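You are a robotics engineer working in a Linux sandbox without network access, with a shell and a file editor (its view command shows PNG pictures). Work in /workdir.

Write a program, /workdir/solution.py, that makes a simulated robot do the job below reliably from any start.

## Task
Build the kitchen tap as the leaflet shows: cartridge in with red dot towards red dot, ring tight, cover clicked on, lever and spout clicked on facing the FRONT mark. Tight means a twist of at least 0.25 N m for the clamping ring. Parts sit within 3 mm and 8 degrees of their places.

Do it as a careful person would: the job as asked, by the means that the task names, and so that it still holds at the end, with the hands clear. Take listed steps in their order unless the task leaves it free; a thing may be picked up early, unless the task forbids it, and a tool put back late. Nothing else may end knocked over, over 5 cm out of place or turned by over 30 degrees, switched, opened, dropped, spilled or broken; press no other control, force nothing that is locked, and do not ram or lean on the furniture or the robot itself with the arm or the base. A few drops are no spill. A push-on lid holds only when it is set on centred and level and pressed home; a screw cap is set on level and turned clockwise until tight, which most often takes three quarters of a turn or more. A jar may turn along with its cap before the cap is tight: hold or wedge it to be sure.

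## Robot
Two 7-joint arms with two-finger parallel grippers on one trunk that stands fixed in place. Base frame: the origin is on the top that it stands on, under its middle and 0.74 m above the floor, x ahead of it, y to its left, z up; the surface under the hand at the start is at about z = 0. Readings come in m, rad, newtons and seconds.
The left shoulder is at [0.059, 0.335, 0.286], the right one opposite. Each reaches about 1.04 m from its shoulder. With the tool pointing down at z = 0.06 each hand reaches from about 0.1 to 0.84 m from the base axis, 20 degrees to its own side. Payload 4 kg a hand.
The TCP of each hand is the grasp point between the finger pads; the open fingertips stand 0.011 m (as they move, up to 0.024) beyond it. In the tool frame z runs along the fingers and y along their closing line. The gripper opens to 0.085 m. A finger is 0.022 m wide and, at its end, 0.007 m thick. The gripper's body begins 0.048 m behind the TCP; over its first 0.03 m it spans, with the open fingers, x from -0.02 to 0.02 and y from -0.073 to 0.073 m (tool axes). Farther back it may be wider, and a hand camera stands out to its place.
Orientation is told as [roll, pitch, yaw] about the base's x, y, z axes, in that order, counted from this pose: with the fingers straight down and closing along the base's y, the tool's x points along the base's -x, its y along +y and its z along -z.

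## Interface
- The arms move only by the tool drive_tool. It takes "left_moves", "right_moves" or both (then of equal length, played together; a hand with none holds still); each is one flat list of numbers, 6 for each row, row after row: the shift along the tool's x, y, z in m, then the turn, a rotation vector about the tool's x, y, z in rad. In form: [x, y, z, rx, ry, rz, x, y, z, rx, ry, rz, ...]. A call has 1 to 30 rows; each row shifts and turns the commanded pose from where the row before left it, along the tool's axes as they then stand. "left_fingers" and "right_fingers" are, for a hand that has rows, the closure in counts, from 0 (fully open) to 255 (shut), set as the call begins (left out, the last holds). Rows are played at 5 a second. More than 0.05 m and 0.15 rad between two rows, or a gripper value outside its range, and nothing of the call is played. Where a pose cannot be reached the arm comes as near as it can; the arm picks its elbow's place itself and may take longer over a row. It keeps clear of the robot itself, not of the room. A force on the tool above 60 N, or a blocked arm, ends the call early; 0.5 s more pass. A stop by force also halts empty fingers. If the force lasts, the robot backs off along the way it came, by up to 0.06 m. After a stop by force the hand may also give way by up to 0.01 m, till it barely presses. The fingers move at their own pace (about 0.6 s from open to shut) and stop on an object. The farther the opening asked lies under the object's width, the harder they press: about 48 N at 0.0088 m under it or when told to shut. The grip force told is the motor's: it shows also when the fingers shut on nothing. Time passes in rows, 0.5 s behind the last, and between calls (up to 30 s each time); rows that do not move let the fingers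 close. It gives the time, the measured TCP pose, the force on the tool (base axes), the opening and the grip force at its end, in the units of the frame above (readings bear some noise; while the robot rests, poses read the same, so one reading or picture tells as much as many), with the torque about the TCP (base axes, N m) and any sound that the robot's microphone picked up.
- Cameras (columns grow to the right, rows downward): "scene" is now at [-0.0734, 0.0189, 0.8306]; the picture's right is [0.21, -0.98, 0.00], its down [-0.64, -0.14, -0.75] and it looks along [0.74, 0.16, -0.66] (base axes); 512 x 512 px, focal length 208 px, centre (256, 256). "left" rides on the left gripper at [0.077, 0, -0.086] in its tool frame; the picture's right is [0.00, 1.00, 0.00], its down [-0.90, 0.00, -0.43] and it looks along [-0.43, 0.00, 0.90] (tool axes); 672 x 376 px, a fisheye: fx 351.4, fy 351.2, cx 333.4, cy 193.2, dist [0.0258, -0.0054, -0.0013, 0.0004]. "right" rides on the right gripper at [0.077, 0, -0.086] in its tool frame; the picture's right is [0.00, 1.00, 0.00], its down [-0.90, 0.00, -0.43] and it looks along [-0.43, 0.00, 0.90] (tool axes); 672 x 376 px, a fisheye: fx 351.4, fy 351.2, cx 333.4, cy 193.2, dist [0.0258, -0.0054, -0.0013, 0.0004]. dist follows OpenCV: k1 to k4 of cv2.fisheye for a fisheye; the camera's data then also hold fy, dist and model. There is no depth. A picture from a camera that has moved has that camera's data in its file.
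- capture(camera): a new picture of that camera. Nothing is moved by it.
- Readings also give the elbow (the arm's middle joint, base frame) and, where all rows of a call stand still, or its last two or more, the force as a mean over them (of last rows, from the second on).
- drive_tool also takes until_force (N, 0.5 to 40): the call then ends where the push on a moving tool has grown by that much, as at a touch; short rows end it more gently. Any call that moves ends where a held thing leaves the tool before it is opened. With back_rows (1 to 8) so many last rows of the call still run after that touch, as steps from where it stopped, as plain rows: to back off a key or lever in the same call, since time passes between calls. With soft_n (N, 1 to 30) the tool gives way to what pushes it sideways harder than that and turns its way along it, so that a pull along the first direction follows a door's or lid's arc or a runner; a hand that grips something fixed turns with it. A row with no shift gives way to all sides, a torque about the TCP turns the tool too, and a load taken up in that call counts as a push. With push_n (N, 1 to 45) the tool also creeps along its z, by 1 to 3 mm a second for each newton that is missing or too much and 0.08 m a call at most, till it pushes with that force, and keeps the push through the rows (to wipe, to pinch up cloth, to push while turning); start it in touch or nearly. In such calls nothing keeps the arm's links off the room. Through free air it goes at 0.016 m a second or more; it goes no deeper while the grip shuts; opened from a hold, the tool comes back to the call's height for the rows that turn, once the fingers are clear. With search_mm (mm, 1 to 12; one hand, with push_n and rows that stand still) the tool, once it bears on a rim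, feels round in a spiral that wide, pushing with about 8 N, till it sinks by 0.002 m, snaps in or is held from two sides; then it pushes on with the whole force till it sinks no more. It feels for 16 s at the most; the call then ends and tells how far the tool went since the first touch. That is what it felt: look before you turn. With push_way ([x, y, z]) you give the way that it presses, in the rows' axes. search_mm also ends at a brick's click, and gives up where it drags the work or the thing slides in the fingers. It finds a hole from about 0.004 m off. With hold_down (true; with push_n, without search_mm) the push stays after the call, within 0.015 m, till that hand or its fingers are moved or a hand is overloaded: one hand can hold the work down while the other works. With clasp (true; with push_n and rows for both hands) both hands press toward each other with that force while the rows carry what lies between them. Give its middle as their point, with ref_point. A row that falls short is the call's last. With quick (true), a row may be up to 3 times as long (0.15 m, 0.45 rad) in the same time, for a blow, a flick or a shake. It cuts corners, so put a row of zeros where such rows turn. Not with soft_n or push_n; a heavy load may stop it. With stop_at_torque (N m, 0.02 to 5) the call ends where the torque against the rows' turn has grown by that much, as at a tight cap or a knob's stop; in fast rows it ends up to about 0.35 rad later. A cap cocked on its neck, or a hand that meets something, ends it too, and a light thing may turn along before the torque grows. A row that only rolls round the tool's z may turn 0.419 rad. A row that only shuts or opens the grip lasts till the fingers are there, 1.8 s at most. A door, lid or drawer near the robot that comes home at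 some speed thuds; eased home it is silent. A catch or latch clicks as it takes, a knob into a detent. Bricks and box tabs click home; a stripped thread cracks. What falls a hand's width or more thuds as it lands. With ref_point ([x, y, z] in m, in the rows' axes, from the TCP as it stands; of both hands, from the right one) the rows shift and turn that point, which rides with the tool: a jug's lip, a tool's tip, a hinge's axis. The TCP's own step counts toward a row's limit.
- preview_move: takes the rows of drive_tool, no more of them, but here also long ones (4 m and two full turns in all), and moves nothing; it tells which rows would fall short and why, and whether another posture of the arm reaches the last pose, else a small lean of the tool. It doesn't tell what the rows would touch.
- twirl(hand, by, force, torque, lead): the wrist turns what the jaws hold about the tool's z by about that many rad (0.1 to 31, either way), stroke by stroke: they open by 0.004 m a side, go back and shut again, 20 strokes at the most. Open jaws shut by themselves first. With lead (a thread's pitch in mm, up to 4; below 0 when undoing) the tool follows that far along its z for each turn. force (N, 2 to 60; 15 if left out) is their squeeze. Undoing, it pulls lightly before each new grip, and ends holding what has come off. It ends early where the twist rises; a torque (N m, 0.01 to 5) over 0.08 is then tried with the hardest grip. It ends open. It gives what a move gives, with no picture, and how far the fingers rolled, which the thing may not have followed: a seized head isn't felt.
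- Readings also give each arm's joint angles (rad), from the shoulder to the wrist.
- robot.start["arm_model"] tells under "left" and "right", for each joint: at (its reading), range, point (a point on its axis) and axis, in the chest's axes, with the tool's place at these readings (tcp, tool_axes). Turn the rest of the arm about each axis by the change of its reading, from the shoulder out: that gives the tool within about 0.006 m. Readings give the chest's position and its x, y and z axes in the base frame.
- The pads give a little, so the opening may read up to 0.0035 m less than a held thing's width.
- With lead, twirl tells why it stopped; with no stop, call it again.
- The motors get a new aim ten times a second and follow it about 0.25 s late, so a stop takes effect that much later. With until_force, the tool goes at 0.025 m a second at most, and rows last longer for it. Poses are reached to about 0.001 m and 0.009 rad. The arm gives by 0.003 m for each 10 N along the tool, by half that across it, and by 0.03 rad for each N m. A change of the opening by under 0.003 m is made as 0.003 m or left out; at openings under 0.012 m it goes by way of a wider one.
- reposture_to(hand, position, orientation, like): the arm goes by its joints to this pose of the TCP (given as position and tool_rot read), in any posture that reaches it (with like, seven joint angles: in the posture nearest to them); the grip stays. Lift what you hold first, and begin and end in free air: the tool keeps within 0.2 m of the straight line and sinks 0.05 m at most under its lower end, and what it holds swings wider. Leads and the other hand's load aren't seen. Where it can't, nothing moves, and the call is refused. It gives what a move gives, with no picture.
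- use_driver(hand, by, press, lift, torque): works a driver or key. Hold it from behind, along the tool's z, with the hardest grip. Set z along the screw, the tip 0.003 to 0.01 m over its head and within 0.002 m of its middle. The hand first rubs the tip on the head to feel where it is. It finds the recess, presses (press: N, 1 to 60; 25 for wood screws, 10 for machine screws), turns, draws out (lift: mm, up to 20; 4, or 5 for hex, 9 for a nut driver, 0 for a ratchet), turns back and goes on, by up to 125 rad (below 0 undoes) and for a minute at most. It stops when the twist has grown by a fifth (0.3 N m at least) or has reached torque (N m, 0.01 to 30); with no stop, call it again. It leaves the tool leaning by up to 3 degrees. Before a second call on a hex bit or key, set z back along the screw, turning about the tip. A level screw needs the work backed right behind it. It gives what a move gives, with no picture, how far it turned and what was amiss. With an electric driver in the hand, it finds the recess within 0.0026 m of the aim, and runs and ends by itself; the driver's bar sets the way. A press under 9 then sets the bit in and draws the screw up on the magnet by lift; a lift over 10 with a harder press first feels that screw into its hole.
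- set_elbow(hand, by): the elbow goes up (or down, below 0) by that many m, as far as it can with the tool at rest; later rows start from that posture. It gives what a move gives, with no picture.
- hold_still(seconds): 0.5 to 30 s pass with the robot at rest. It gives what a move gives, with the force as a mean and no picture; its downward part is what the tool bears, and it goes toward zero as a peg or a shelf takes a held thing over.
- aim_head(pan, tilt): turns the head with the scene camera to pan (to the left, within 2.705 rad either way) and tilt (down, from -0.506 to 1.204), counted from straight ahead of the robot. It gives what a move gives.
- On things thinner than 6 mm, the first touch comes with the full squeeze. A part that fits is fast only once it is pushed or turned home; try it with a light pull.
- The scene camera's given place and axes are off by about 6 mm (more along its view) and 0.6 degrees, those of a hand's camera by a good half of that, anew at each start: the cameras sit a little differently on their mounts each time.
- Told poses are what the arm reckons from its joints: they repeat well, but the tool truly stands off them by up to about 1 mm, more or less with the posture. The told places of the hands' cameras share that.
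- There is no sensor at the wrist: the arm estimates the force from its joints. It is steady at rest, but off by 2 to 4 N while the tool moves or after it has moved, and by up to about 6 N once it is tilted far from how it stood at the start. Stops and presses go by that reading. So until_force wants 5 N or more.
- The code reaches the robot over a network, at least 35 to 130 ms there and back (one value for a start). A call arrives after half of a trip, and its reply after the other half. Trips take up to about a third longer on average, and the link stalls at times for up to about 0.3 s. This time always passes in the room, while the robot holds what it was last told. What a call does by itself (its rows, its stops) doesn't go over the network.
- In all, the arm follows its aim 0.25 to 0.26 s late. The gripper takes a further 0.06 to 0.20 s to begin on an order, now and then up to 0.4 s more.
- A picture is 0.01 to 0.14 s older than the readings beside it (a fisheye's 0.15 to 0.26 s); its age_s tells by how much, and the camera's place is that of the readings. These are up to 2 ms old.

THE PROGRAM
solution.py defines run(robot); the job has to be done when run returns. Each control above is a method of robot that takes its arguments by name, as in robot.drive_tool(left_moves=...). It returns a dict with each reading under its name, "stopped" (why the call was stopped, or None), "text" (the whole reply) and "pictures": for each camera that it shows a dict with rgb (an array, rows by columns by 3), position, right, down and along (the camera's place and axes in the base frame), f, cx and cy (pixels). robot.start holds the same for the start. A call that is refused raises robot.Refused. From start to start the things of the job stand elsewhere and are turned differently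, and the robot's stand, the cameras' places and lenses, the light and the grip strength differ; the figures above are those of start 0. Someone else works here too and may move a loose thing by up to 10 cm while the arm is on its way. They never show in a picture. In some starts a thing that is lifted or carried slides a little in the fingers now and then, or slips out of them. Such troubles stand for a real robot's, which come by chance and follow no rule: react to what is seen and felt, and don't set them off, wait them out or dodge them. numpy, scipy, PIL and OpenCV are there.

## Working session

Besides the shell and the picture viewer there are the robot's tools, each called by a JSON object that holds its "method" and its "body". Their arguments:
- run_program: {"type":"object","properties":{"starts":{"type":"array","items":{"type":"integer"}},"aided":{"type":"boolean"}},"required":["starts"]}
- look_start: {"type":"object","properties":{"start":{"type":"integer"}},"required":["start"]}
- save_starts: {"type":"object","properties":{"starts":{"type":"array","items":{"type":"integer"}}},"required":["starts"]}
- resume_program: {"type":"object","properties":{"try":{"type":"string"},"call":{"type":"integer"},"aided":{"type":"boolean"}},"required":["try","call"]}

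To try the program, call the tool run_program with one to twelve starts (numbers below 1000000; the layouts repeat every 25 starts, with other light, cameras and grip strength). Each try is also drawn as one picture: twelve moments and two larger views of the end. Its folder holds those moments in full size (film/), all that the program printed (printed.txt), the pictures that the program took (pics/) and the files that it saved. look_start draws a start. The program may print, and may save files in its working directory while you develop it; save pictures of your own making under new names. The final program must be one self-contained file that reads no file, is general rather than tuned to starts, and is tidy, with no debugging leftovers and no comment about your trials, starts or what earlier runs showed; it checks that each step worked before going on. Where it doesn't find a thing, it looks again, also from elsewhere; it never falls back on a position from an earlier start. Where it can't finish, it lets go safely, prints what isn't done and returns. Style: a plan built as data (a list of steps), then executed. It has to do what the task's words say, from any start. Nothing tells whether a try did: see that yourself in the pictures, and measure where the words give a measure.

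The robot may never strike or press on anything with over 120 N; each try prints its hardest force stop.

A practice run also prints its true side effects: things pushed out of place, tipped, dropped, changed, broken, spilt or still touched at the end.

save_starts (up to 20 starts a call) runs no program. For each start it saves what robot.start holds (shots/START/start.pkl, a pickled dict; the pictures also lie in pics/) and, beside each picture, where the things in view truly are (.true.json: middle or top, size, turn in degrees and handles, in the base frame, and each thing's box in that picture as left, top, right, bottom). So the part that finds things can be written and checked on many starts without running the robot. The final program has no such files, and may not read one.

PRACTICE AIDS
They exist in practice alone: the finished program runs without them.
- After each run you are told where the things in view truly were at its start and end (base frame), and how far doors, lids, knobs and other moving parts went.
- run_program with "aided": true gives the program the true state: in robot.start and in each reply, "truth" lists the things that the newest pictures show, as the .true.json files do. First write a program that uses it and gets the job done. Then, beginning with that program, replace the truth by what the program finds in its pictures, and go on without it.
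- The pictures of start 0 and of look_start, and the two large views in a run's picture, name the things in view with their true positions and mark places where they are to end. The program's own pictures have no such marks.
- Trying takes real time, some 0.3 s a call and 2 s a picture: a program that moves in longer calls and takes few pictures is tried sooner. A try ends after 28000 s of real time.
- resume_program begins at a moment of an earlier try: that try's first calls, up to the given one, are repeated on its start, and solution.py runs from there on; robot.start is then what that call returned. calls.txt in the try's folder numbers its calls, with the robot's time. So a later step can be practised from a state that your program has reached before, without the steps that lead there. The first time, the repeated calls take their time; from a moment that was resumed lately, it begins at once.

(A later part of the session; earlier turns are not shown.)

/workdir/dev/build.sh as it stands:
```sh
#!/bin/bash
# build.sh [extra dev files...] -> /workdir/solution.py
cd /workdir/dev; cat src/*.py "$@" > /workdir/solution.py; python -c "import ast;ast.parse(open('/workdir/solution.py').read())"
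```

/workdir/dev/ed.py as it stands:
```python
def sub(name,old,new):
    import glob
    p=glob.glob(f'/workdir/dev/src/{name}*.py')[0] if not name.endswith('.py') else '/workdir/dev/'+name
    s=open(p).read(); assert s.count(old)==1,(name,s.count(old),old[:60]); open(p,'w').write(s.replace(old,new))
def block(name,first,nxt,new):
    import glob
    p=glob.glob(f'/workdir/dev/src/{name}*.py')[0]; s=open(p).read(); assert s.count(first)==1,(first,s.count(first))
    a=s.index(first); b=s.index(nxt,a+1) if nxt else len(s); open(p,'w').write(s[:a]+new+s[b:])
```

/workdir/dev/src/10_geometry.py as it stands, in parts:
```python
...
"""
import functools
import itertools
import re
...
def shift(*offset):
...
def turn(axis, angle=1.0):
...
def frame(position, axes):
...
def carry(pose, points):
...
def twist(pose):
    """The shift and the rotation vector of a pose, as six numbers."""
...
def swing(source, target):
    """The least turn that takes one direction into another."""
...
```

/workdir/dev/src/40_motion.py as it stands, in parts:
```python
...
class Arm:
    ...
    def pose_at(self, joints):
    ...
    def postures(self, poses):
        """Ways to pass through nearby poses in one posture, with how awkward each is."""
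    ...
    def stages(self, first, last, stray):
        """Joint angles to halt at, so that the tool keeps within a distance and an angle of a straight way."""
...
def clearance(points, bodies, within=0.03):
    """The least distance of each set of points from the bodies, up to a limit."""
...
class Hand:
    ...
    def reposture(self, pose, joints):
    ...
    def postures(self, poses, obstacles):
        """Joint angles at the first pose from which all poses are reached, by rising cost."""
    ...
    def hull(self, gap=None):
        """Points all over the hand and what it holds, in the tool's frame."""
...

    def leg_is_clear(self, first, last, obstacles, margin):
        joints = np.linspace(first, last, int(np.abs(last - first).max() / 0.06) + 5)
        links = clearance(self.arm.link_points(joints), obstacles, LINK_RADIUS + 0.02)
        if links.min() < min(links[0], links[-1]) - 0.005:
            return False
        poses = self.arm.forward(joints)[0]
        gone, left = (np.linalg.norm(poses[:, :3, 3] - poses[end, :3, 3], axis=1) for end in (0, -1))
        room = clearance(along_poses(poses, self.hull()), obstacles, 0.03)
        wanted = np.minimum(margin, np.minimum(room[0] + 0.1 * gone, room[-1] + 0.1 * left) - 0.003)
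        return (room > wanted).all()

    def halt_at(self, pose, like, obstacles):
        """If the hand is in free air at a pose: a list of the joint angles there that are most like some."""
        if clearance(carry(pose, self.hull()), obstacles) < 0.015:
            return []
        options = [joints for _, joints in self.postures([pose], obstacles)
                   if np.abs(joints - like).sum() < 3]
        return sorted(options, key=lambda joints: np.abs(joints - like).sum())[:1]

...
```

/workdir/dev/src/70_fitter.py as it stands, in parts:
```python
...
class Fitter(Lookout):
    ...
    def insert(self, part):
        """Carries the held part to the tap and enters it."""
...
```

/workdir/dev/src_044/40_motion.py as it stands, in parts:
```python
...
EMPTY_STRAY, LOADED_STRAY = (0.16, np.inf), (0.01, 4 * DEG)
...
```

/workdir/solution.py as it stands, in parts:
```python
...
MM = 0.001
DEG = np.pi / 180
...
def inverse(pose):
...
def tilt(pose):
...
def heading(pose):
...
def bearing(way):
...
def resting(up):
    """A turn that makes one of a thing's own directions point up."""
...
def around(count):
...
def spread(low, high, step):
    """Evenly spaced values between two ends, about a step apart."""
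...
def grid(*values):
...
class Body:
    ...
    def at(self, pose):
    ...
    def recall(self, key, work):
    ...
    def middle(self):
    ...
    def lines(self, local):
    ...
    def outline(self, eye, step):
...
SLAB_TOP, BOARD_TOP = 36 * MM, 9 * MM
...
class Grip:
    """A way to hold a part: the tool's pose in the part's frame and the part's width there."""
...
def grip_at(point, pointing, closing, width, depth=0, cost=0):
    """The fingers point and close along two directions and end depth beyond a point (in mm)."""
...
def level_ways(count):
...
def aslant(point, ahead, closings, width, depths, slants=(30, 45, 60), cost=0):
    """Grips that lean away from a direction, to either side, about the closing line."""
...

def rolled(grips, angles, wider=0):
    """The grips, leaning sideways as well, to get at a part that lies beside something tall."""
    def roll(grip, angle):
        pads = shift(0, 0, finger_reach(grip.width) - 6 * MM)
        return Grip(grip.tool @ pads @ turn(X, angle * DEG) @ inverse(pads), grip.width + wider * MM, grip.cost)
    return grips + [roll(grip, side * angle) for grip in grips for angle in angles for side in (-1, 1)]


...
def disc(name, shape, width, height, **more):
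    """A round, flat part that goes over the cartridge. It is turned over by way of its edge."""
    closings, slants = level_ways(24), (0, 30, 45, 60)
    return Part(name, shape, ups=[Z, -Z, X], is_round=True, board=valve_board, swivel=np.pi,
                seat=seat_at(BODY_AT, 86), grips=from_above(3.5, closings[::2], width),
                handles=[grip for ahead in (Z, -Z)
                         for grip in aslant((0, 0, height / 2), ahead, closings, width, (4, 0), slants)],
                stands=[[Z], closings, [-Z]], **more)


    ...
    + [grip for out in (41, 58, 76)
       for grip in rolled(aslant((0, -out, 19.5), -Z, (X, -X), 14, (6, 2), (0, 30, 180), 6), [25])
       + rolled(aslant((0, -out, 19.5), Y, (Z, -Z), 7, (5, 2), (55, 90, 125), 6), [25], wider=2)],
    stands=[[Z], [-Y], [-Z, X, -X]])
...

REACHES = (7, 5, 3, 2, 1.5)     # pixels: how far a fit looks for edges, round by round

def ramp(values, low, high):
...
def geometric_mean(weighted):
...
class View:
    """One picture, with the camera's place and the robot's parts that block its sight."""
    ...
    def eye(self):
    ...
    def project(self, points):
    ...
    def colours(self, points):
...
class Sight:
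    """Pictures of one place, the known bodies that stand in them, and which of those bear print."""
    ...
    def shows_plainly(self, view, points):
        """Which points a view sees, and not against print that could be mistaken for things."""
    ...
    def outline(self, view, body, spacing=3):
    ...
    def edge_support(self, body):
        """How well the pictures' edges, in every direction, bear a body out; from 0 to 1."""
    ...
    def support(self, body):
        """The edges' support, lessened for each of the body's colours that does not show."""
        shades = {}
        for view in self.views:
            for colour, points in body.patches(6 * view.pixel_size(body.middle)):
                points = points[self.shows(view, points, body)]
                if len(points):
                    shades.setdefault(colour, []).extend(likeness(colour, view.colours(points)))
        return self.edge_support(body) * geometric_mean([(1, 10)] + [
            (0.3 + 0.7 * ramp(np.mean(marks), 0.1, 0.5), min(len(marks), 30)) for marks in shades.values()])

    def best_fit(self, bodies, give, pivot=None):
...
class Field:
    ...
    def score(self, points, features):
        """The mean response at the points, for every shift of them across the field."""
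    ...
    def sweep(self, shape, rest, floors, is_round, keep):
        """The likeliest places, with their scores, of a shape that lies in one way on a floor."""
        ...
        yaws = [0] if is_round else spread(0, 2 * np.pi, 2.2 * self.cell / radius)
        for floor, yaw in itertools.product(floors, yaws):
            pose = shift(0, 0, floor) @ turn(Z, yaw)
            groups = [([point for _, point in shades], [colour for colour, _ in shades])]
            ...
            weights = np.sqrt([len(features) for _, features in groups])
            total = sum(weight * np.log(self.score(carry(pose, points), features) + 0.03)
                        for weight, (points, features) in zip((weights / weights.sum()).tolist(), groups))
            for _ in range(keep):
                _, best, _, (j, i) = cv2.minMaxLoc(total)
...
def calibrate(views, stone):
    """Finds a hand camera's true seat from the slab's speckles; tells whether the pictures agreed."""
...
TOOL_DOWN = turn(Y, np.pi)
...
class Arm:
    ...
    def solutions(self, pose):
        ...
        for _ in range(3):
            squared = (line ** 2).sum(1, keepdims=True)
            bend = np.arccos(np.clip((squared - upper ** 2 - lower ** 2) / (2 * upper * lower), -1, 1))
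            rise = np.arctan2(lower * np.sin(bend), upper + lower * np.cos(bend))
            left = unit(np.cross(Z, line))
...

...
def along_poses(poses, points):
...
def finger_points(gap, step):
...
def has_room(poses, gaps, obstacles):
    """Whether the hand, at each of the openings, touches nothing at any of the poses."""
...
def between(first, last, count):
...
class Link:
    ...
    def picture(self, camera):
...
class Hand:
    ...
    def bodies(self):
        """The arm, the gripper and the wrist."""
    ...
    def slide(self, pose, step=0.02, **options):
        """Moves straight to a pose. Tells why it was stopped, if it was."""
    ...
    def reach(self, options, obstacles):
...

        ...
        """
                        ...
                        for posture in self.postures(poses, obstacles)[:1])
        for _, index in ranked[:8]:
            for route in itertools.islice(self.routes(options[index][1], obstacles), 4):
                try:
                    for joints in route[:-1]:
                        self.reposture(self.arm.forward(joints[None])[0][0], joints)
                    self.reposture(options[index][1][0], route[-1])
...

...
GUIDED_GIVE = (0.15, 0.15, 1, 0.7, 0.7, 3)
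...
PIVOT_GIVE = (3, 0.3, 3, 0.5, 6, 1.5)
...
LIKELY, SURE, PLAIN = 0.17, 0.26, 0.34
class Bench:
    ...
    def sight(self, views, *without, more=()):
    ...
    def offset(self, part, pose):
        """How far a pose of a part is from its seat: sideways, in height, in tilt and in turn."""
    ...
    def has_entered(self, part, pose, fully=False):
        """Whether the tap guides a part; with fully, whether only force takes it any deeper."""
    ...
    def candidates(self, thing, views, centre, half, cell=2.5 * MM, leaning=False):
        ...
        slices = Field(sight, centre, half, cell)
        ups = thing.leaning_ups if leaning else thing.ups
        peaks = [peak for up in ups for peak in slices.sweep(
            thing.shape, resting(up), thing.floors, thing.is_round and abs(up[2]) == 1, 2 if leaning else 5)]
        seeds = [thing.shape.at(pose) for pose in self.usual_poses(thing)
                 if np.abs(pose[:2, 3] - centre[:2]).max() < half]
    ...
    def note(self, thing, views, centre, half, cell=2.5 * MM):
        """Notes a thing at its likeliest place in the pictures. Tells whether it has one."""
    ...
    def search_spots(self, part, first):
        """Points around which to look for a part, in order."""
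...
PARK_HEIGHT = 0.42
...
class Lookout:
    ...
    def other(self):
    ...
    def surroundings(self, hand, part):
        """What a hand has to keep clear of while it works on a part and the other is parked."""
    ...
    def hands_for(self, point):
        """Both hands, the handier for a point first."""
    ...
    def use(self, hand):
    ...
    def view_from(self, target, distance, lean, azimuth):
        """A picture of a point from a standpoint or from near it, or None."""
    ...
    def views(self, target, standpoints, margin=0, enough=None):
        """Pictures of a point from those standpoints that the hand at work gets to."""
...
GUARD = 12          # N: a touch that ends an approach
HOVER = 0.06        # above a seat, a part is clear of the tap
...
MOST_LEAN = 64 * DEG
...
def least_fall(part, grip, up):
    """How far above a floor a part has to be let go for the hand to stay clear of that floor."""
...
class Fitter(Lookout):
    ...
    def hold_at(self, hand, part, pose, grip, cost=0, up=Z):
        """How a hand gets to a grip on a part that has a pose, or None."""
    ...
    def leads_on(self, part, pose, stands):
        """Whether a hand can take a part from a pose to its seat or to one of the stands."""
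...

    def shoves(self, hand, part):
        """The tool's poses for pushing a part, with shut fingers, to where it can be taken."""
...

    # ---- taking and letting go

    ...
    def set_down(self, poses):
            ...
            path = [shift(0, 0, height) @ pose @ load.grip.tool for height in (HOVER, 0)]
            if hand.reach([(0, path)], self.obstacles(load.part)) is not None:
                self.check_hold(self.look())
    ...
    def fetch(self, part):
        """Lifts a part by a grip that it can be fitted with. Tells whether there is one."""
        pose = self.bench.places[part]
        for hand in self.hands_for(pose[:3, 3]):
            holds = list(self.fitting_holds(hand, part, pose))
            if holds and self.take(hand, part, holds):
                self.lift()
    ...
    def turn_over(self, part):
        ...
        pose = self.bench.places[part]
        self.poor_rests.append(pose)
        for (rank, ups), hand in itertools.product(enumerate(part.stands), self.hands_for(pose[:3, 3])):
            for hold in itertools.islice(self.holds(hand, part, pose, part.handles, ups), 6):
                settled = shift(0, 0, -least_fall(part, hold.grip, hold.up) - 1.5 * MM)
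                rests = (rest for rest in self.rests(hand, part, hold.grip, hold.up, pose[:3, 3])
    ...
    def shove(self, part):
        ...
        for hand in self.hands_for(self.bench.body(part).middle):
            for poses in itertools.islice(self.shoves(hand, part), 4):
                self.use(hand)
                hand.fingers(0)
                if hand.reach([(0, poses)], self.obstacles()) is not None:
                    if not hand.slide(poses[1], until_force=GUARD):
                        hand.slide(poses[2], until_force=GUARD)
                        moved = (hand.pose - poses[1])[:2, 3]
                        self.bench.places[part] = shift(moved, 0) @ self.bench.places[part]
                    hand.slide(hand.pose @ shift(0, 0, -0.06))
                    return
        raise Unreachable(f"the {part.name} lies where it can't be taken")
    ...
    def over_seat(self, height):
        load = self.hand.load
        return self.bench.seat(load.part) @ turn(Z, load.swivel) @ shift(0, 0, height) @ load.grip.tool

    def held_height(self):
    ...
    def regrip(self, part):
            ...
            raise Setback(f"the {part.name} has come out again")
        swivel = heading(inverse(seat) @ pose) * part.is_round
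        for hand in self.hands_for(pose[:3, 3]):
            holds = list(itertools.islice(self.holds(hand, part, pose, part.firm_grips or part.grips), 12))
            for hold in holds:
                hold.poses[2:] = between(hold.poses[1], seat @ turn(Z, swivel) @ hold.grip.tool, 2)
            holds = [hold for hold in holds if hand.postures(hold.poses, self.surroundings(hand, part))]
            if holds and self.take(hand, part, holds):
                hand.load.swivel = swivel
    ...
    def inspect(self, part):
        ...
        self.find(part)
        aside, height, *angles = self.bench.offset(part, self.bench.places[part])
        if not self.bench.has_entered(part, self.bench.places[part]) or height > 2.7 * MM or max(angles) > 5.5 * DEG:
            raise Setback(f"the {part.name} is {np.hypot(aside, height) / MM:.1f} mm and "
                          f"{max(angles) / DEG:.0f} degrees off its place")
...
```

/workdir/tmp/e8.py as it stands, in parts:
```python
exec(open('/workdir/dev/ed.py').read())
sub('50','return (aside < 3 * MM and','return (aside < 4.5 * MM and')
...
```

```bash
cd /workdir && export OMP_NUM_THREADS=1 && python - <<'EOF'
exec(open('/workdir/dev/ed.py').read())
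block('40','    def halt_at(self, pose, like',None,'''    def halts_at(self, pose, like, obstacles):
        """The joint angles, none or one set, that are much like some and reach a pose in free air."""
        def change(joints):
            return np.abs(joints - like).sum()

        if clearance(carry(pose, self.hull()), obstacles) < min(MARGINS):
            return []
        options = [joints for _, joints in self.postures([pose], obstacles) if change(joints) < 3]
        return sorted(options, key=change)[:1]

    def arch(self, goals, obstacles, is_clear):
        """The lowest clear way that goes up, across and down to a goal, or None."""
        def raised(joints, height):
            pose = self.arm.pose_at(joints)
            rise = height - pose[2, 3]
            return self.halts_at(shift(0, 0, rise) @ pose, joints, obstacles) if rise > 0.02 else []

        for margin, height, goal in itertools.product(MARGINS, (0, 0.17, 0.23, 0.3, 0.38), goals):
            way = [self.joints, *raised(self.joints, height), *raised(goal, height), goal]
            if all(is_clear(tuple(first), tuple(last), margin) for first, last in zip(way, way[1:])):
                return way
        return None

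    def detour(self, goals, obstacles, is_clear):
        """A clear way to a goal through halts that are scattered above the direct ways, or None."""
        random, halts = np.random.default_rng(0), [self.joints]
        for goal, part in zip(itertools.cycle(goals), np.clip(np.linspace(-0.5, 1.5, 100), 0, 1)):
            joints = self.joints + part * (goal - self.joints)
            pose = self.arm.pose_at(joints)
            righted = turn(twist(swing(pose[:3, 2], -Z))[3:], random.random()) @ pose
            place = pose[:3, 3] + random.uniform((-0.15, -0.1, 0), (0.08, 0.1, 0.25))
            halts += self.halts_at(frame(place, righted), joints, obstacles)
        nodes = np.array(halts + goals)
        lengths = np.linalg.norm(nodes[:, None] - nodes, axis=-1) ** 1.5 + 0.5
        for _ in range(200):
            totals, before = dijkstra(lengths, indices=0, return_predecessors=True)
            way = [len(halts) + totals[len(halts):].argmin()]
            if np.isinf(totals[way[0]]):
                break
            while way[0]:
                way.insert(0, before[way[0]])
            blocked = [(first, last) for first, last in zip(way, way[1:])
                       if not is_clear(tuple(nodes[first]), tuple(nodes[last]), min(MARGINS))]
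            if not blocked:
                return list(nodes[way])
            lengths[tuple(np.transpose(blocked))] = np.inf
        return None

    def route(self, goals, obstacles):
        """The joint angles to go to in turn to get to one of some goals; none if there is no way."""
        is_clear = functools.cache(functools.partial(self.leg_is_clear, obstacles))
        way = goals and (self.arch(goals[:1], obstacles, is_clear)
                         or self.arch(goals[1:16:3], obstacles, is_clear)
                         or self.detour(goals[:12:3], obstacles, is_clear)) or []
        stray = LOADED_STRAY if self.load else EMPTY_STRAY
        return [stage for leg in zip(way, way[1:]) for stage in self.arm.stages(*leg, stray)]

    def travel(self, poses, obstacles):
        """Goes to the first pose, in a posture that suits them all. Tells whether it got there."""
        for passed_over in (0, 2, 5):
            goals = [joints for _, joints in self.postures(poses, obstacles)[passed_over:]]
            route = self.route(goals, obstacles)
            if not route:
                break
            with contextlib.suppress(Unreachable):
                for joints in route[:-1]:
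                    self.reposture(self.arm.pose_at(joints), joints)
                self.reposture(poses[0], route[-1])
                return True
        return False

    def reach(self, options, obstacles):
        """Goes to the first pose of the easiest option, and tells which that was, or None.

        An option is a cost and the poses that the hand has to be able to go on to.
        """
        ranked = sorted((cost + posture[0], index) for index, (cost, poses) in enumerate(options)
                        for posture in self.postures(poses, obstacles)[:1])
        return next((index for _, index in ranked[:8] if self.travel(options[index][1], obstacles)), None)
''')
sub('40','''    def leg_is_clear(self, first, last, obstacles, margin):
        joints = np.linspace(first, last, int(np.abs(last - first).max() / 0.06) + 5)
''','''    def leg_is_clear(self, obstacles, first, last, margin):
        """Whether the arm keeps a margin, or at least gains room, on its way between joint angles."""
        joints = np.linspace(first, last, int(np.abs(np.subtract(last, first)).max() / 0.06) + 5)
''')
sub('10','import functools\n','import contextlib\nimport functools\n')
EOF
(python dev/dry.py "range(0,25,2)" > tmp/d0.txt &  python dev/dry.py "range(1,25,2)" > tmp/d1.txt; wait); cat tmp/d0.txt tmp/d1.txt | cut -c1-200; awk 'length>100{n++} length>105{m++} length>110{k++} END{print n,m,k}' dev/src/*.py
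```

```text
0 0 OK  271c 84m 0f dev 8/1 10s car:r0 cla:r0 cov:r0 lev:l17 spo:l3 spo:l0 
2 0 OK  272c 85m 0f dev 9/2 10s car:r0 cla:r0 cov:r0 lev:l2 spo:l3 spo:l0 
4 0 OK  276c 89m 0f dev 10/3 10s car:r0 cla:r0 cov:r0 lev:l2 spo:l3 spo:l0 
6 0 OK  302c 99m 0f dev 8/2 11s car:r28 car:l0 cla:r0 cov:r0 lev:l2 spo:l3 spo:l0 
8 0 OK  278c 92m 0f dev 9/2 11s car:r0 cla:r0 cov:r0 lev:l11 spo:l3 spo:l0 
10 0 OK  280c 93m 0f dev 10/2 11s car:l0 cla:r0 cov:r0 lev:l11 spo:l3 spo:l0 
12 0 OK  270c 83m 0f dev 9/3 10s car:r0 cla:r0 cov:r0 lev:l2 spo:l3 spo:l0 
14 0 OK  276c 90m 0f dev 9/4 13s car:r0 cla:r0 cov:r0 lev:l2 spo:l3 spo:l0 
16 0 OK  279c 92m 0f dev 10/1 10s car:r0 cla:r0 cov:r0 lev:l2 spo:l3 spo:l0 
18 0 OK  273c 86m 0f dev 10/2 10s car:r0 cla:r0 cov:r0 lev:l11 spo:l3 spo:l0 
20 0 OK  279c 92m 0f dev 10/2 10s car:r0 cla:r0 cov:r0 lev:l2 spo:l3 spo:l0 
22 0 OK  273c 86m 0f dev 9/3 10s car:r0 cla:r0 cov:r0 lev:l2 spo:l3 spo:l0 
24 0 OK  272c 85m 0f dev 7/1 10s car:r0 cla:r0 cov:r0 lev:l2 spo:l3 spo:l0 
1 0 OK  270c 83m 0f dev 6/2 10s car:r0 cla:r0 cov:l0 lev:l2 spo:l3 spo:l0 
3 0 OK  276c 89m 0f dev 9/3 12s car:r0 cla:r0 cov:r0 lev:l13 spo:l3 spo:l0 
5 0 OK  271c 84m 0f dev 8/2 10s car:r0 cla:r0 cov:r0 lev:l2 spo:l3 spo:l0 
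7 0 OK  293c 89m 0f dev 10/3 11s car:r0 cla:r0 cov:r0 lev:l11 lev:l12 spo:l3 spo:l0 
9 0 OK  268c 81m 0f dev 10/1 10s car:r0 cla:r0 cov:r0 lev:l2 spo:l3 spo:l0 
11 0 OK  273c 86m 0f dev 10/3 10s car:r0 cla:r0 cov:r0 lev:l2 spo:l3 spo:l0 
13 0 OK  272c 85m 0f dev 9/2 10s car:r0 cla:r0 cov:r0 lev:l2 spo:l3 spo:l0 
15 0 OK  267c 80m 0f dev 10/2 11s car:r0 cla:r0 cov:r0 lev:l2 spo:l3 spo:l0 
17 0 OK  291c 87m 0f dev 9/2 11s car:r0 cla:r0 cov:r0 lev:l11 lev:l12 spo:l3 spo:l0 
19 0 OK  271c 84m 0f dev 8/2 10s car:r0 cla:r0 cov:r0 lev:l2 spo:l3 spo:l0 
21 0 OK  276c 89m 0f dev 10/3 10s car:r0 cla:r0 cov:r0 lev:l2 spo:l3 spo:l0 
23 0 OK  300c 96m 0f dev 8/4 11s car:r45 car:l0 cla:r0 cov:r0 lev:l2 spo:l3 spo:l0 
54 17 6
```

```bash
cd /workdir && awk 'length>100{print FILENAME":"FNR": "$0}' dev/src/*.py | sed 's/dev.src.//'; dev/build.sh; python - <<'EOF'
import ast,re,collections
s=open('/workdir/solution.py').read(); t=ast.parse(s)
words=collections.Counter(re.findall(r'\w+',s))
names=set()
for n in ast.walk(t):
    if isinstance(n,(ast.FunctionDef,ast.ClassDef)): names.add(n.name)
    if isinstance(n,ast.Name) and isinstance(n.ctx,ast.Store): names.add(n.id)
    if isinstance(n,ast.Attribute) and isinstance(n.ctx,ast.Store): names.add(n.attr)
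    if isinstance(n,ast.arg): names.add(n.arg)
    if isinstance(n,ast.alias): names.add(n.asname or n.name)
print('once:',[n for n in names if words[n]<2])
for f in ast.walk(t):
    if isinstance(f,ast.FunctionDef):
        st={n.id for n in ast.walk(f) if isinstance(n,ast.Name) and isinstance(n.ctx,ast.Store)}|{a.arg for a in f.args.args}
        ld={n.id for n in ast.walk(f) if isinstance(n,ast.Name) and isinstance(n.ctx,ast.Load)}
        u=st-ld-{'_','self'}
        if u: print(f.name,u)
EOF
```

```text
10_geometry.py:301:         return carry(self.pose, self.recall("middle", lambda: self.at(np.eye(4)).skin(0.01).mean(0)))
25_parts.py:40:         return Grip(grip.tool @ pads @ turn(X, angle * DEG) @ inverse(pads), grip.width + wider * MM, grip.cost)
25_parts.py:41:     return grips + [roll(grip, side * angle) for grip in grips for angle in angles for side in (-1, 1)]
25_parts.py:60:         return [way for way in ways if self.is_round or max(np.dot(self.ups, way)) > np.cos(36 * DEG)]
25_parts.py:91:                          for grip in aslant((0, 0, height / 2), ahead, closings, width, (4, 0), slants)],
25_parts.py:129:     grips=[grip_at((0, -40, 133), -Z, X, 20.8, 15), grip_at((0, -40, 133), -Z, -X, 20.8, 15, cost=6)]
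25_parts.py:134:         for grip in rolled(aslant(point, along, (across, -across), 20.8, (6, 3), (60, 90, 120)), [15])],
30_vision.py:161:                 columns, rows = np.rint(view.project(self.outline(view, body, 2)[:, :3])).astype(int).T
30_vision.py:193:                 trusted = slope.T * weight / reach / (1 + ((offset - slope @ step) / (scale * reach)) ** 2)
30_vision.py:224:             (0.3 + 0.7 * ramp(np.mean(marks), 0.1, 0.5), min(len(marks), 30)) for marks in shades.values()])
30_vision.py:252:                 seen = self.sight.shows_plainly(view, coarse.reshape(-1, 3)).reshape(coarse.shape[:2])
30_vision.py:263:             cos, sin = np.cos(feature * np.pi / self.DIRECTIONS), np.sin(feature * np.pi / self.DIRECTIONS)
30_vision.py:285:         """What shows of a body from above: its level edges, sorted by direction, and its colours."""
30_vision.py:293:         return [lines[directions == each] for each in set(directions)], shades[::len(shades) // 35 + 1]
30_vision.py:312:                         for weight, (points, features) in zip((weights / weights.sum()).tolist(), groups))
30_vision.py:331:     points = carry(stone.pose, grid(spread(-0.09, 0.09, 0.004), spread(-0.05, 0.06, 0.004), [SLAB_TOP]))
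30_vision.py:339:     """Finds a hand camera's true seat from the slab's speckles; tells whether the pictures agreed."""
40_motion.py:69:             bend = np.arccos(np.clip((squared - upper ** 2 - lower ** 2) / (2 * upper * lower), -1, 1))
40_motion.py:96:         """Joint angles to halt at, so that the tool keeps within a distance and an angle of a straight way."""
40_motion.py:331:         """Whether the arm keeps a margin, or at least gains room, on its way between joint angles."""
40_motion.py:337:         gone, left = (np.linalg.norm(poses[:, :3, 3] - poses[end, :3, 3], axis=1) for end in (0, -1))
40_motion.py:343:         """The joint angles, none or one set, that are much like some and reach a pose in free air."""
40_motion.py:361:             if all(is_clear(tuple(first), tuple(last), margin) for first, last in zip(way, way[1:])):
40_motion.py:391:         """The joint angles to go to in turn to get to one of some goals; none if there is no way."""
40_motion.py:420:         return next((index for _, index in ranked[:8] if self.travel(options[index][1], obstacles)), None)
50_bench.py:40:         return Sight(views, [*map(self.body, things), *more], [self.body(leaflet)] if leaflet in things else [])
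50_bench.py:51:         return np.linalg.norm(off[:2, 3]), off[2, 3], tilt(off), abs(heading(off)) * (not part.is_round)
50_bench.py:67:         inside = sight.best_fit([body.at(seat @ shift(0, 0, above)) for above in (0, 2 * MM, height)],
50_bench.py:86:             thing.shape, resting(up), thing.floors, thing.is_round and abs(up[2]) == 1, 2 if leaning else 5)]
60_lookout.py:38:         return self.bench.obstacles(part) + [each.arm.post for each in self.hands if each is not hand]
60_lookout.py:50:         options = [(0, [shift(0.36, 0.48 * side, PARK_HEIGHT) @ turn(Z, yaw * side * DEG) @ TOOL_DOWN])
60_lookout.py:66:         return View(self.link.picture(hand.side), hand.camera, hand.bodies()[:2] + self.other.bodies())
60_lookout.py:84:         views = (self.view_from(target + (*aside, 0), distance + margin, lean * DEG, outward + azimuth * DEG)
60_lookout.py:121:             if bench.note(slab, views[:3], centre, 0.14, 4 * MM) and calibrate(views, bench.body(slab)):
60_lookout.py:193:         """Where a part may be: its last place, then what surveys show well, then what they hint at."""
60_lookout.py:198:         for centre in bench.search_spots(part, bench.body(part.board).middle if near is None else near):
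70_fitter.py:77:             if leans.max() < MOST_LEAN and askew[0] < 0.65 and askew[1] < (0.15 if is_turned else 0.5):
70_fitter.py:80:             hold = least_fall(part, grip, up) < 8 * MM and self.hold_at(hand, part, pose, grip, cost, up)
70_fitter.py:85:         """Each swivel with which a part can be entered, and the tool's poses above and at the seat."""
70_fitter.py:122:             rooms = clearance(along_poses([np.eye(4), *slides], skin[skin[:, 2] > floor + 5 * MM]), obstacles)
70_fitter.py:127:                 tool = turn(Z, bearing(way) + side) @ turn(Y, -lean * DEG) @ TOOL_DOWN @ turn(Z, roll)
70_fitter.py:129:                 tool = shift((*body.middle[:2], floor + 4 * MM) - tips[tips[:, 2] < tips[:, 2].min() + MM].mean(0)) @ tool
70_fitter.py:132:                 poses = [start @ shift(0, 0, -0.06), start, shift(way * (distance + 4 * MM)) @ start]
70_fitter.py:134:                         and has_room(between(*poses[1:], 12), [0], obstacles) and hand.postures(poses, obstacles)):
70_fitter.py:192:         """Follows a part that has slid up or down in the fingers. Tells whether all is as it was."""
70_fitter.py:200:         return sight.edge_support(body) > PLAIN and np.linalg.norm(body.middle - expected.middle) < MM
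70_fitter.py:213:         moved = sight.best_fit([body.at(move @ body.pose) for move in [np.eye(4), *moves]], PIVOT_GIVE, pads)
70_fitter.py:244:         """Sets a part down as near to ready for fitting as one move gets it. Tells whether it could."""
70_fitter.py:247:         for (rank, ups), hand in itertools.product(enumerate(part.stands), self.hands_for(pose[:3, 3])):
70_fitter.py:279:         return self.bench.seat(load.part) @ turn(Z, load.swivel) @ shift(0, 0, height) @ load.grip.tool
70_fitter.py:309:         choice = hand.reach([(0 if part.is_round else 8 * abs(swivel), poses) for swivel, poses in seatings],
70_fitter.py:359:             holds = list(itertools.islice(self.holds(hand, part, pose, part.firm_grips or part.grips), 12))
70_fitter.py:362:             holds = [hold for hold in holds if hand.postures(hold.poses, self.surroundings(hand, part))]
70_fitter.py:415:         if not self.bench.has_entered(part, self.bench.places[part]) or height > 2.7 * MM or max(angles) > 5.5 * DEG:
once: ['run']
silhouette {'step', 'eye'}
```

```bash
cd /workdir && export OMP_NUM_THREADS=1 && cp -r dev/src dev/src_pre_tidy && python - <<'EOF'
exec(open('/workdir/dev/ed.py').read())
sub('10','''        return carry(self.pose, self.recall("middle", lambda: self.at(np.eye(4)).skin(0.01).mean(0)))
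''','''        local = self.recall("middle", lambda: self.at(np.eye(4)).skin(0.01).mean(0))
        return carry(self.pose, local)
''')
sub('25','''        return Grip(grip.tool @ pads @ turn(X, angle * DEG) @ inverse(pads), grip.width + wider * MM, grip.cost)
    return grips + [roll(grip, side * angle) for grip in grips for angle in angles for side in (-1, 1)]
''','''        tool = grip.tool @ pads @ turn(X, angle * DEG) @ inverse(pads)
        return Grip(tool, grip.width + wider * MM, grip.cost)

    return grips + [roll(grip, side * lean) for grip in grips for side in (-1, 1)]
''')
sub('25','def rolled(grips, angles, wider=0):','def rolled(grips, lean, wider=0):')
sub('25','(0, 30, 180), 6), [25])','(0, 30, 180), 6), 25)')
sub('25','(55, 90, 125), 6), [25], wider=2)','(55, 90, 125), 6), 25, wider=2)')
sub('25','''        return [way for way in ways if self.is_round or max(np.dot(self.ups, way)) > np.cos(36 * DEG)]
''','''        return [way for way in ways
                if self.is_round or max(np.dot(self.ups, way)) > np.cos(36 * DEG)]
''')
sub('25','''    closings, slants = level_ways(24), (0, 30, 45, 60)
''','''    closings, middle = level_ways(24), (0, 0, height / 2)
    handles = [grip for ahead in (Z, -Z)
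               for grip in aslant(middle, ahead, closings, width, (4, 0), (0, 30, 45, 60))]
''')
sub('25','''                handles=[grip for ahead in (Z, -Z)
                         for grip in aslant((0, 0, height / 2), ahead, closings, width, (4, 0), slants)],
                stands=''','''                handles=handles, stands=''')
sub('25','''    grips=[grip_at((0, -40, 133), -Z, X, 20.8, 15), grip_at((0, -40, 133), -Z, -X, 20.8, 15, cost=6)]
''','''    grips=[grip_at((0, -40, 133), -Z, X, 20.8, 15),
           grip_at((0, -40, 133), -Z, -X, 20.8, 15, cost=6)]
''')
sub('25','''        for grip in rolled(aslant(point, along, (across, -across), 20.8, (6, 3), (60, 90, 120)), [15])],
''','''        for grip in rolled(
            aslant(point, along, (across, -across), 20.8, (6, 3), (60, 90, 120)), 15)],
''')
sub('30','''                columns, rows = np.rint(view.project(self.outline(view, body, 2)[:, :3])).astype(int).T
''','''                pixels = view.project(self.outline(view, body, 2)[:, :3])
                columns, rows = np.rint(pixels).astype(int).T
''')
sub('30','''                trusted = slope.T * weight / reach / (1 + ((offset - slope @ step) / (scale * reach)) ** 2)
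''','''                misfit = (offset - slope @ step) / (scale * reach)
                trusted = slope.T * weight / reach / (1 + misfit ** 2)
''')
sub('30','''        return self.edge_support(body) * geometric_mean([(1, 10)] + [
            (0.3 + 0.7 * ramp(np.mean(marks), 0.1, 0.5), min(len(marks), 30)) for marks in shades.values()])
''','''        shown = [(0.3 + 0.7 * ramp(np.mean(marks), 0.1, 0.5), min(len(marks), 30))
                 for marks in shades.values()]
        return self.edge_support(body) * geometric_mean([(1, 10), *shown])
''')
sub('30','''                seen = self.sight.shows_plainly(view, coarse.reshape(-1, 3)).reshape(coarse.shape[:2])
                seen = cv2.erode(cv2.resize(seen.astype(np.float32), rgb.shape[:2]), None)
''','''                seen = np.float32(self.sight.shows_plainly(view, coarse.reshape(-1, 3)))
                seen = cv2.erode(cv2.resize(seen.reshape(coarse.shape[:2]), rgb.shape[:2]), None)
''')
sub('30','''            cos, sin = np.cos(feature * np.pi / self.DIRECTIONS), np.sin(feature * np.pi / self.DIRECTIONS)
''','''            angle = feature * np.pi / self.DIRECTIONS
            cos, sin = np.cos(angle), np.sin(angle)
''')
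sub('30','"""What shows of a body from above: its level edges, sorted by direction, and its colours."""','"""What shows of a body from above: its level edges, by direction, and its colours."""')
sub('30','''        return [lines[directions == each] for each in set(directions)], shades[::len(shades) // 35 + 1]
''','''        edges = [lines[directions == each] for each in set(directions)]
        return edges, shades[::len(shades) // 35 + 1]
''')
sub('30','''            total = sum(weight * np.log(self.score(carry(pose, points), features) + 0.03)
                        for weight, (points, features) in zip((weights / weights.sum()).tolist(), groups))
''','''            shares = (weights / weights.sum()).tolist()
            total = sum(share * np.log(self.score(carry(pose, points), features) + 0.03)
                        for share, (points, features) in zip(shares, groups))
''')
sub('30','''    points = carry(stone.pose, grid(spread(-0.09, 0.09, 0.004), spread(-0.05, 0.06, 0.004), [SLAB_TOP]))
''','''    top = grid(spread(-0.09, 0.09, 0.004), spread(-0.05, 0.06, 0.004), [SLAB_TOP])
    points = carry(stone.pose, top)
''')
sub('30','''"""Finds a hand camera's true seat from the slab's speckles; tells whether the pictures agreed."""''','''"""Finds a hand camera's true seat from the slab's speckles. Tells whether the views agreed."""''')
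sub('30','''REACHES = (7, 5, 3, 2, 1.5)     # pixels''','''REACHES = (7, 5, 3, 2, 1.5)     # pixels''')
sub('40','''            squared = (line ** 2).sum(1, keepdims=True)
            bend = np.arccos(np.clip((squared - upper ** 2 - lower ** 2) / (2 * upper * lower), -1, 1))
''','''            excess = (line ** 2).sum(1, keepdims=True) - upper ** 2 - lower ** 2
            bend = np.arccos(np.clip(excess / (2 * upper * lower), -1, 1))
''')
sub('40','"""Joint angles to halt at, so that the tool keeps within a distance and an angle of a straight way."""','"""Joint angles to halt at, so that the tool strays only so far from straight ways."""')
sub('40','"""Whether the arm keeps a margin, or at least gains room, on its way between joint angles."""','"""Whether the hand keeps a margin between two postures; near the ends it may have less."""')
sub('40','''        gone, left = (np.linalg.norm(poses[:, :3, 3] - poses[end, :3, 3], axis=1) for end in (0, -1))
''','''        places = poses[:, :3, 3]
        gone, left = (np.linalg.norm(places - end, axis=1) for end in places[[0, -1]])
''')
sub('40','"""The joint angles, none or one set, that are much like some and reach a pose in free air."""','"""No posture or one: that which reaches a pose in free air and is most like another."""')
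sub('40','''            if all(is_clear(tuple(first), tuple(last), margin) for first, last in zip(way, way[1:])):
''','''            if all(is_clear(*map(tuple, leg), margin) for leg in zip(way, way[1:])):
''')
sub('40','"""The joint angles to go to in turn to get to one of some goals; none if there is no way."""','"""The postures that lead, one by one, to one of some goals; none if there is no way."""')
sub('40','''        return next((index for _, index in ranked[:8] if self.travel(options[index][1], obstacles)), None)
''','''        for _, index in ranked[:8]:
            if self.travel(options[index][1], obstacles):
                return index
        return None
''')
sub('50','''        return Sight(views, [*map(self.body, things), *more], [self.body(leaflet)] if leaflet in things else [])
''','''        printed = [self.body(leaflet)] if leaflet in things else []
        return Sight(views, [*map(self.body, things), *more], printed)
''')
sub('50','''        return np.linalg.norm(off[:2, 3]), off[2, 3], tilt(off), abs(heading(off)) * (not part.is_round)
''','''        turned = 0 if part.is_round else abs(heading(off))
        return np.linalg.norm(off[:2, 3]), off[2, 3], tilt(off), turned
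''')
sub('50','''        inside = sight.best_fit([body.at(seat @ shift(0, 0, above)) for above in (0, 2 * MM, height)],
                                GUIDED_GIVE, seat @ shift(0, 0, part.entry))
''','''        seeds = [body.at(seat @ shift(0, 0, above)) for above in (0, 2 * MM, height)]
        inside = sight.best_fit(seeds, GUIDED_GIVE, seat @ shift(0, 0, part.entry))
''')
sub('50','''        ups = thing.leaning_ups if leaning else thing.ups
        peaks = [peak for up in ups for peak in slices.sweep(
            thing.shape, resting(up), thing.floors, thing.is_round and abs(up[2]) == 1, 2 if leaning else 5)]
''','''        ups, keep = (thing.leaning_ups, 2) if leaning else (thing.ups, 5)
        peaks = [peak for up in ups for peak in slices.sweep(
            thing.shape, resting(up), thing.floors, thing.is_round and abs(up[2]) == 1, keep)]
''')
sub('60','''        return self.bench.obstacles(part) + [each.arm.post for each in self.hands if each is not hand]
''','''        posts = [each.arm.post for each in self.hands if each is not hand]
        return self.bench.obstacles(part) + posts
''')
sub('60','''        options = [(0, [shift(0.36, 0.48 * side, PARK_HEIGHT) @ turn(Z, yaw * side * DEG) @ TOOL_DOWN])
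                   for yaw in (-90, -45, -135)]
''','''        place = shift(0.36, 0.48 * side, PARK_HEIGHT)
        options = [(0, [place @ turn(Z, yaw * side * DEG) @ TOOL_DOWN]) for yaw in (-90, -45, -135)]
''')
sub('60','''        return View(self.link.picture(hand.side), hand.camera, hand.bodies()[:2] + self.other.bodies())
''','''        blinds = hand.bodies()[:2] + self.other.bodies()
        return View(self.link.picture(hand.side), hand.camera, blinds)
''')
sub('60','''        views = (self.view_from(target + (*aside, 0), distance + margin, lean * DEG, outward + azimuth * DEG)
''','''        views = (self.view_from(target + (*aside, 0), distance + margin, lean * DEG,
                                outward + azimuth * DEG)
''')
sub('60','''            if bench.note(slab, views[:3], centre, 0.14, 4 * MM) and calibrate(views, bench.body(slab)):
''','''            is_found = bench.note(slab, views[:3], centre, 0.14, 4 * MM)
            if is_found and calibrate(views, bench.body(slab)):
''')
sub('60','"""Where a part may be: its last place, then what surveys show well, then what they hint at."""','"""Where a part may be: its last place, what surveys show well, what they only hint at."""')
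sub('60','''        for centre in bench.search_spots(part, bench.body(part.board).middle if near is None else near):
''','''        elif near is None:
            near = bench.body(part.board).middle
        for centre in bench.search_spots(part, near):
''')
sub('70','''            if leans.max() < MOST_LEAN and askew[0] < 0.65 and askew[1] < (0.15 if is_turned else 0.5):
''','''            if leans.max() < MOST_LEAN and (askew < (0.65, 0.15 if is_turned else 0.5)).all():
''')
sub('70','''            hold = least_fall(part, grip, up) < 8 * MM and self.hold_at(hand, part, pose, grip, cost, up)
            if hold:
                yield hold
''','''            if least_fall(part, grip, up) < 8 * MM:
                hold = self.hold_at(hand, part, pose, grip, cost, up)
                if hold:
                    yield hold
''')
sub('70','''"""Each swivel with which a part can be entered, and the tool's poses above and at the seat."""''','''"""Each swivel that a part can enter with, and the tool's poses above and at the seat."""''')
block('70','    def shoves(self, hand, part):','    # ---- taking and letting go','''    def stroke(self, hand, part, way, distance):
        """The poses for pushing a part some way with shut fingers (above, start, end), or None."""
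        body, obstacles = self.bench.body(part), self.surroundings(hand, part)
        fingers = finger_points(0, 0.005)
        foot = np.r_[body.middle[:2], body.skin(0.004)[:, 2].min() + 4 * MM]
        for lean, side, roll in grid((0, 30 * DEG, 50 * DEG), around(4), (0, np.pi)):
            axes = turn(Z, bearing(way) + side) @ turn(Y, -lean) @ TOOL_DOWN @ turn(Z, roll)
            points = carry(axes, fingers)
            tips = points[points[:, 2] < points[:, 2].min() + MM].mean(0)
            starts = [shift(foot - tips - way * gap) @ axes for gap in np.arange(0.02, 0.11, 0.004)]
            start = starts[np.argmax(clearance(along_poses(starts, fingers), [body]) > 4 * MM)]
            above, end = start @ shift(0, 0, -HOVER), shift(way * (distance + 4 * MM)) @ start
            if (has_room(between(start, above, 6), [0], obstacles + [body])
                    and has_room(between(start, end, 12), [0], obstacles)
                    and hand.postures([above, start, end], obstacles)):
                return [above, start, end]
        return None

    def shoves(self, hand, part):
        """Strokes that push a part to where it can be taken; short ones first."""
        body, obstacles = self.bench.body(part), self.surroundings(hand, part)
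        skin = body.skin(0.004)
        flanks = skin[skin[:, 2] > skin[:, 2].min() + 5 * MM]
        ways = sorted(level_ways(16), key=(body.middle - self.bench.body(slab).middle).dot)
        for distance, way in itertools.product((0.04, 0.07, 0.11), ways):
            slides = [shift(way * gone) for gone in (0, *spread(0.005, distance, 0.01))]
            rooms = clearance(along_poses(slides, flanks), obstacles)
            if (rooms.min() >= min(rooms[0] - MM, 0)
                    and self.leads_on(part, shift(way * distance) @ body.pose, part.stands)):
                stroke = self.stroke(hand, part, way, distance)
                if stroke:
                    yield stroke

''')
sub('70','"""Follows a part that has slid up or down in the fingers. Tells whether all is as it was."""','"""Follows a part that has slid up or down in the fingers. Tells whether it has stayed."""')
sub('70','''        return sight.edge_support(body) > PLAIN and np.linalg.norm(body.middle - expected.middle) < MM
''','''        moved = np.linalg.norm(body.middle - expected.middle)
        return sight.edge_support(body) > PLAIN and moved < MM
''')
sub('70','''        moved = sight.best_fit([body.at(move @ body.pose) for move in [np.eye(4), *moves]], PIVOT_GIVE, pads)
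''','''        seeds = [body] + [body.at(move @ body.pose) for move in moves]
        moved = sight.best_fit(seeds, PIVOT_GIVE, pads)
''')
sub('70','"""Sets a part down as near to ready for fitting as one move gets it. Tells whether it could."""','"""Sets a part down as ready for fitting as one move gets it. Tells whether it could."""')
sub('70','''        self.poor_rests.append(pose)
        for (rank, ups), hand in itertools.product(enumerate(part.stands), self.hands_for(pose[:3, 3])):
''','''        self.poor_rests.append(pose)
        hands = self.hands_for(pose[:3, 3])
        for (rank, ups), hand in itertools.product(enumerate(part.stands), hands):
''')
sub('70','''            for poses in itertools.islice(self.shoves(hand, part), 4):
                self.use(hand)
                hand.fingers(0)
                if hand.reach([(0, poses)], self.obstacles()) is not None:
                    if not hand.slide(poses[1], until_force=GUARD):
                        hand.slide(poses[2], until_force=GUARD)
                        moved = (hand.pose - poses[1])[:2, 3]
                        self.bench.places[part] = shift(moved, 0) @ self.bench.places[part]
                    hand.slide(hand.pose @ shift(0, 0, -0.06))
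''','''            for above, start, end in itertools.islice(self.shoves(hand, part), 4):
                self.use(hand)
                hand.fingers(0)
                if hand.travel([above, start, end], self.obstacles()):
                    if not hand.slide(start, until_force=GUARD):
                        hand.slide(end, until_force=GUARD)
                        moved = (hand.pose - start)[:2, 3]
                        self.bench.places[part] = shift(moved, 0) @ self.bench.places[part]
                    hand.slide(hand.pose @ shift(0, 0, -HOVER))
''')
sub('70',"            if hand.reach([(0, path)], self.obstacles(load.part)) is not None:","            if hand.travel(path, self.obstacles(load.part)):")
sub('70','''        load = self.hand.load
        return self.bench.seat(load.part) @ turn(Z, load.swivel) @ shift(0, 0, height) @ load.grip.tool
''','''        """The tool's pose that has the held part in line with its seat, at a height above it."""
        load = self.hand.load
        seat = self.bench.seat(load.part) @ turn(Z, load.swivel)
        return seat @ shift(0, 0, height) @ load.grip.tool
''')
sub('70','''        choice = hand.reach([(0 if part.is_round else 8 * abs(swivel), poses) for swivel, poses in seatings],
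                            self.obstacles(part))
''','''        options = [(0 if part.is_round else 8 * abs(swivel), poses) for swivel, poses in seatings]
        choice = hand.reach(options, self.obstacles(part))
''')
sub('70','''        swivel = heading(inverse(seat) @ pose) * part.is_round
        for hand in self.hands_for(pose[:3, 3]):
            holds = list(itertools.islice(self.holds(hand, part, pose, part.firm_grips or part.grips), 12))
            for hold in holds:
                hold.poses[2:] = between(hold.poses[1], seat @ turn(Z, swivel) @ hold.grip.tool, 2)
            holds = [hold for hold in holds if hand.postures(hold.poses, self.surroundings(hand, part))]
''','''        swivel = heading(inverse(seat) @ pose) if part.is_round else 0
        grips = part.firm_grips or part.grips
        for hand in self.hands_for(pose[:3, 3]):
            holds = list(itertools.islice(self.holds(hand, part, pose, grips), 12))
            for hold in holds:
                hold.poses[2:] = between(hold.poses[1], seat @ turn(Z, swivel) @ hold.grip.tool, 2)
            obstacles = self.surroundings(hand, part)
            holds = [hold for hold in holds if hand.postures(hold.poses, obstacles)]
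''')
sub('70','''        aside, height, *angles = self.bench.offset(part, self.bench.places[part])
        if not self.bench.has_entered(part, self.bench.places[part]) or height > 2.7 * MM or max(angles) > 5.5 * DEG:
''','''        pose = self.bench.places[part]
        aside, height, *angles = self.bench.offset(part, pose)
        if not self.bench.has_entered(part, pose) or height > 2.7 * MM or max(angles) > 5.5 * DEG:
''')
EOF
awk 'length>100{print FILENAME":"FNR": "$0}' dev/src/*.py; dev/build.sh; wc solution.py; python -m pyflakes solution.py 2>&1 | head; python -m pycodestyle --max-line-length=100 solution.py 2>&1 | head; sed -n '/^def finger_reach/,/^class Grip/p' solution.py | tail -12; grep -n -B3 -A3 "^REACHES" solution.py
```

```text
  2294  12269 105845 solution.py
python3.13: No module named pyflakes
python3.13: No module named pycodestyle
WRIST = Body(
    Tube(38, (-235, -85)),
    Tube(48, (-330, -235)),
    Box((20, 101), (-18, 18), (-135, -81)),
    Box((30, 74), (-48, 48), (-163, -135)),
    Box((-52, -30), (-19, 19), (-119, -79)))


# ---------------------------------------------------------------------------- parts and grips

@dataclass(eq=False)
class Grip:
587-
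588-# ---------------------------------------------------------------------------- pictures
589-
590:REACHES = (7, 5, 3, 2, 1.5)     # pixels: how far a fit looks for edges, round by round
591-
592-
593-def ramp(values, low, high):
```

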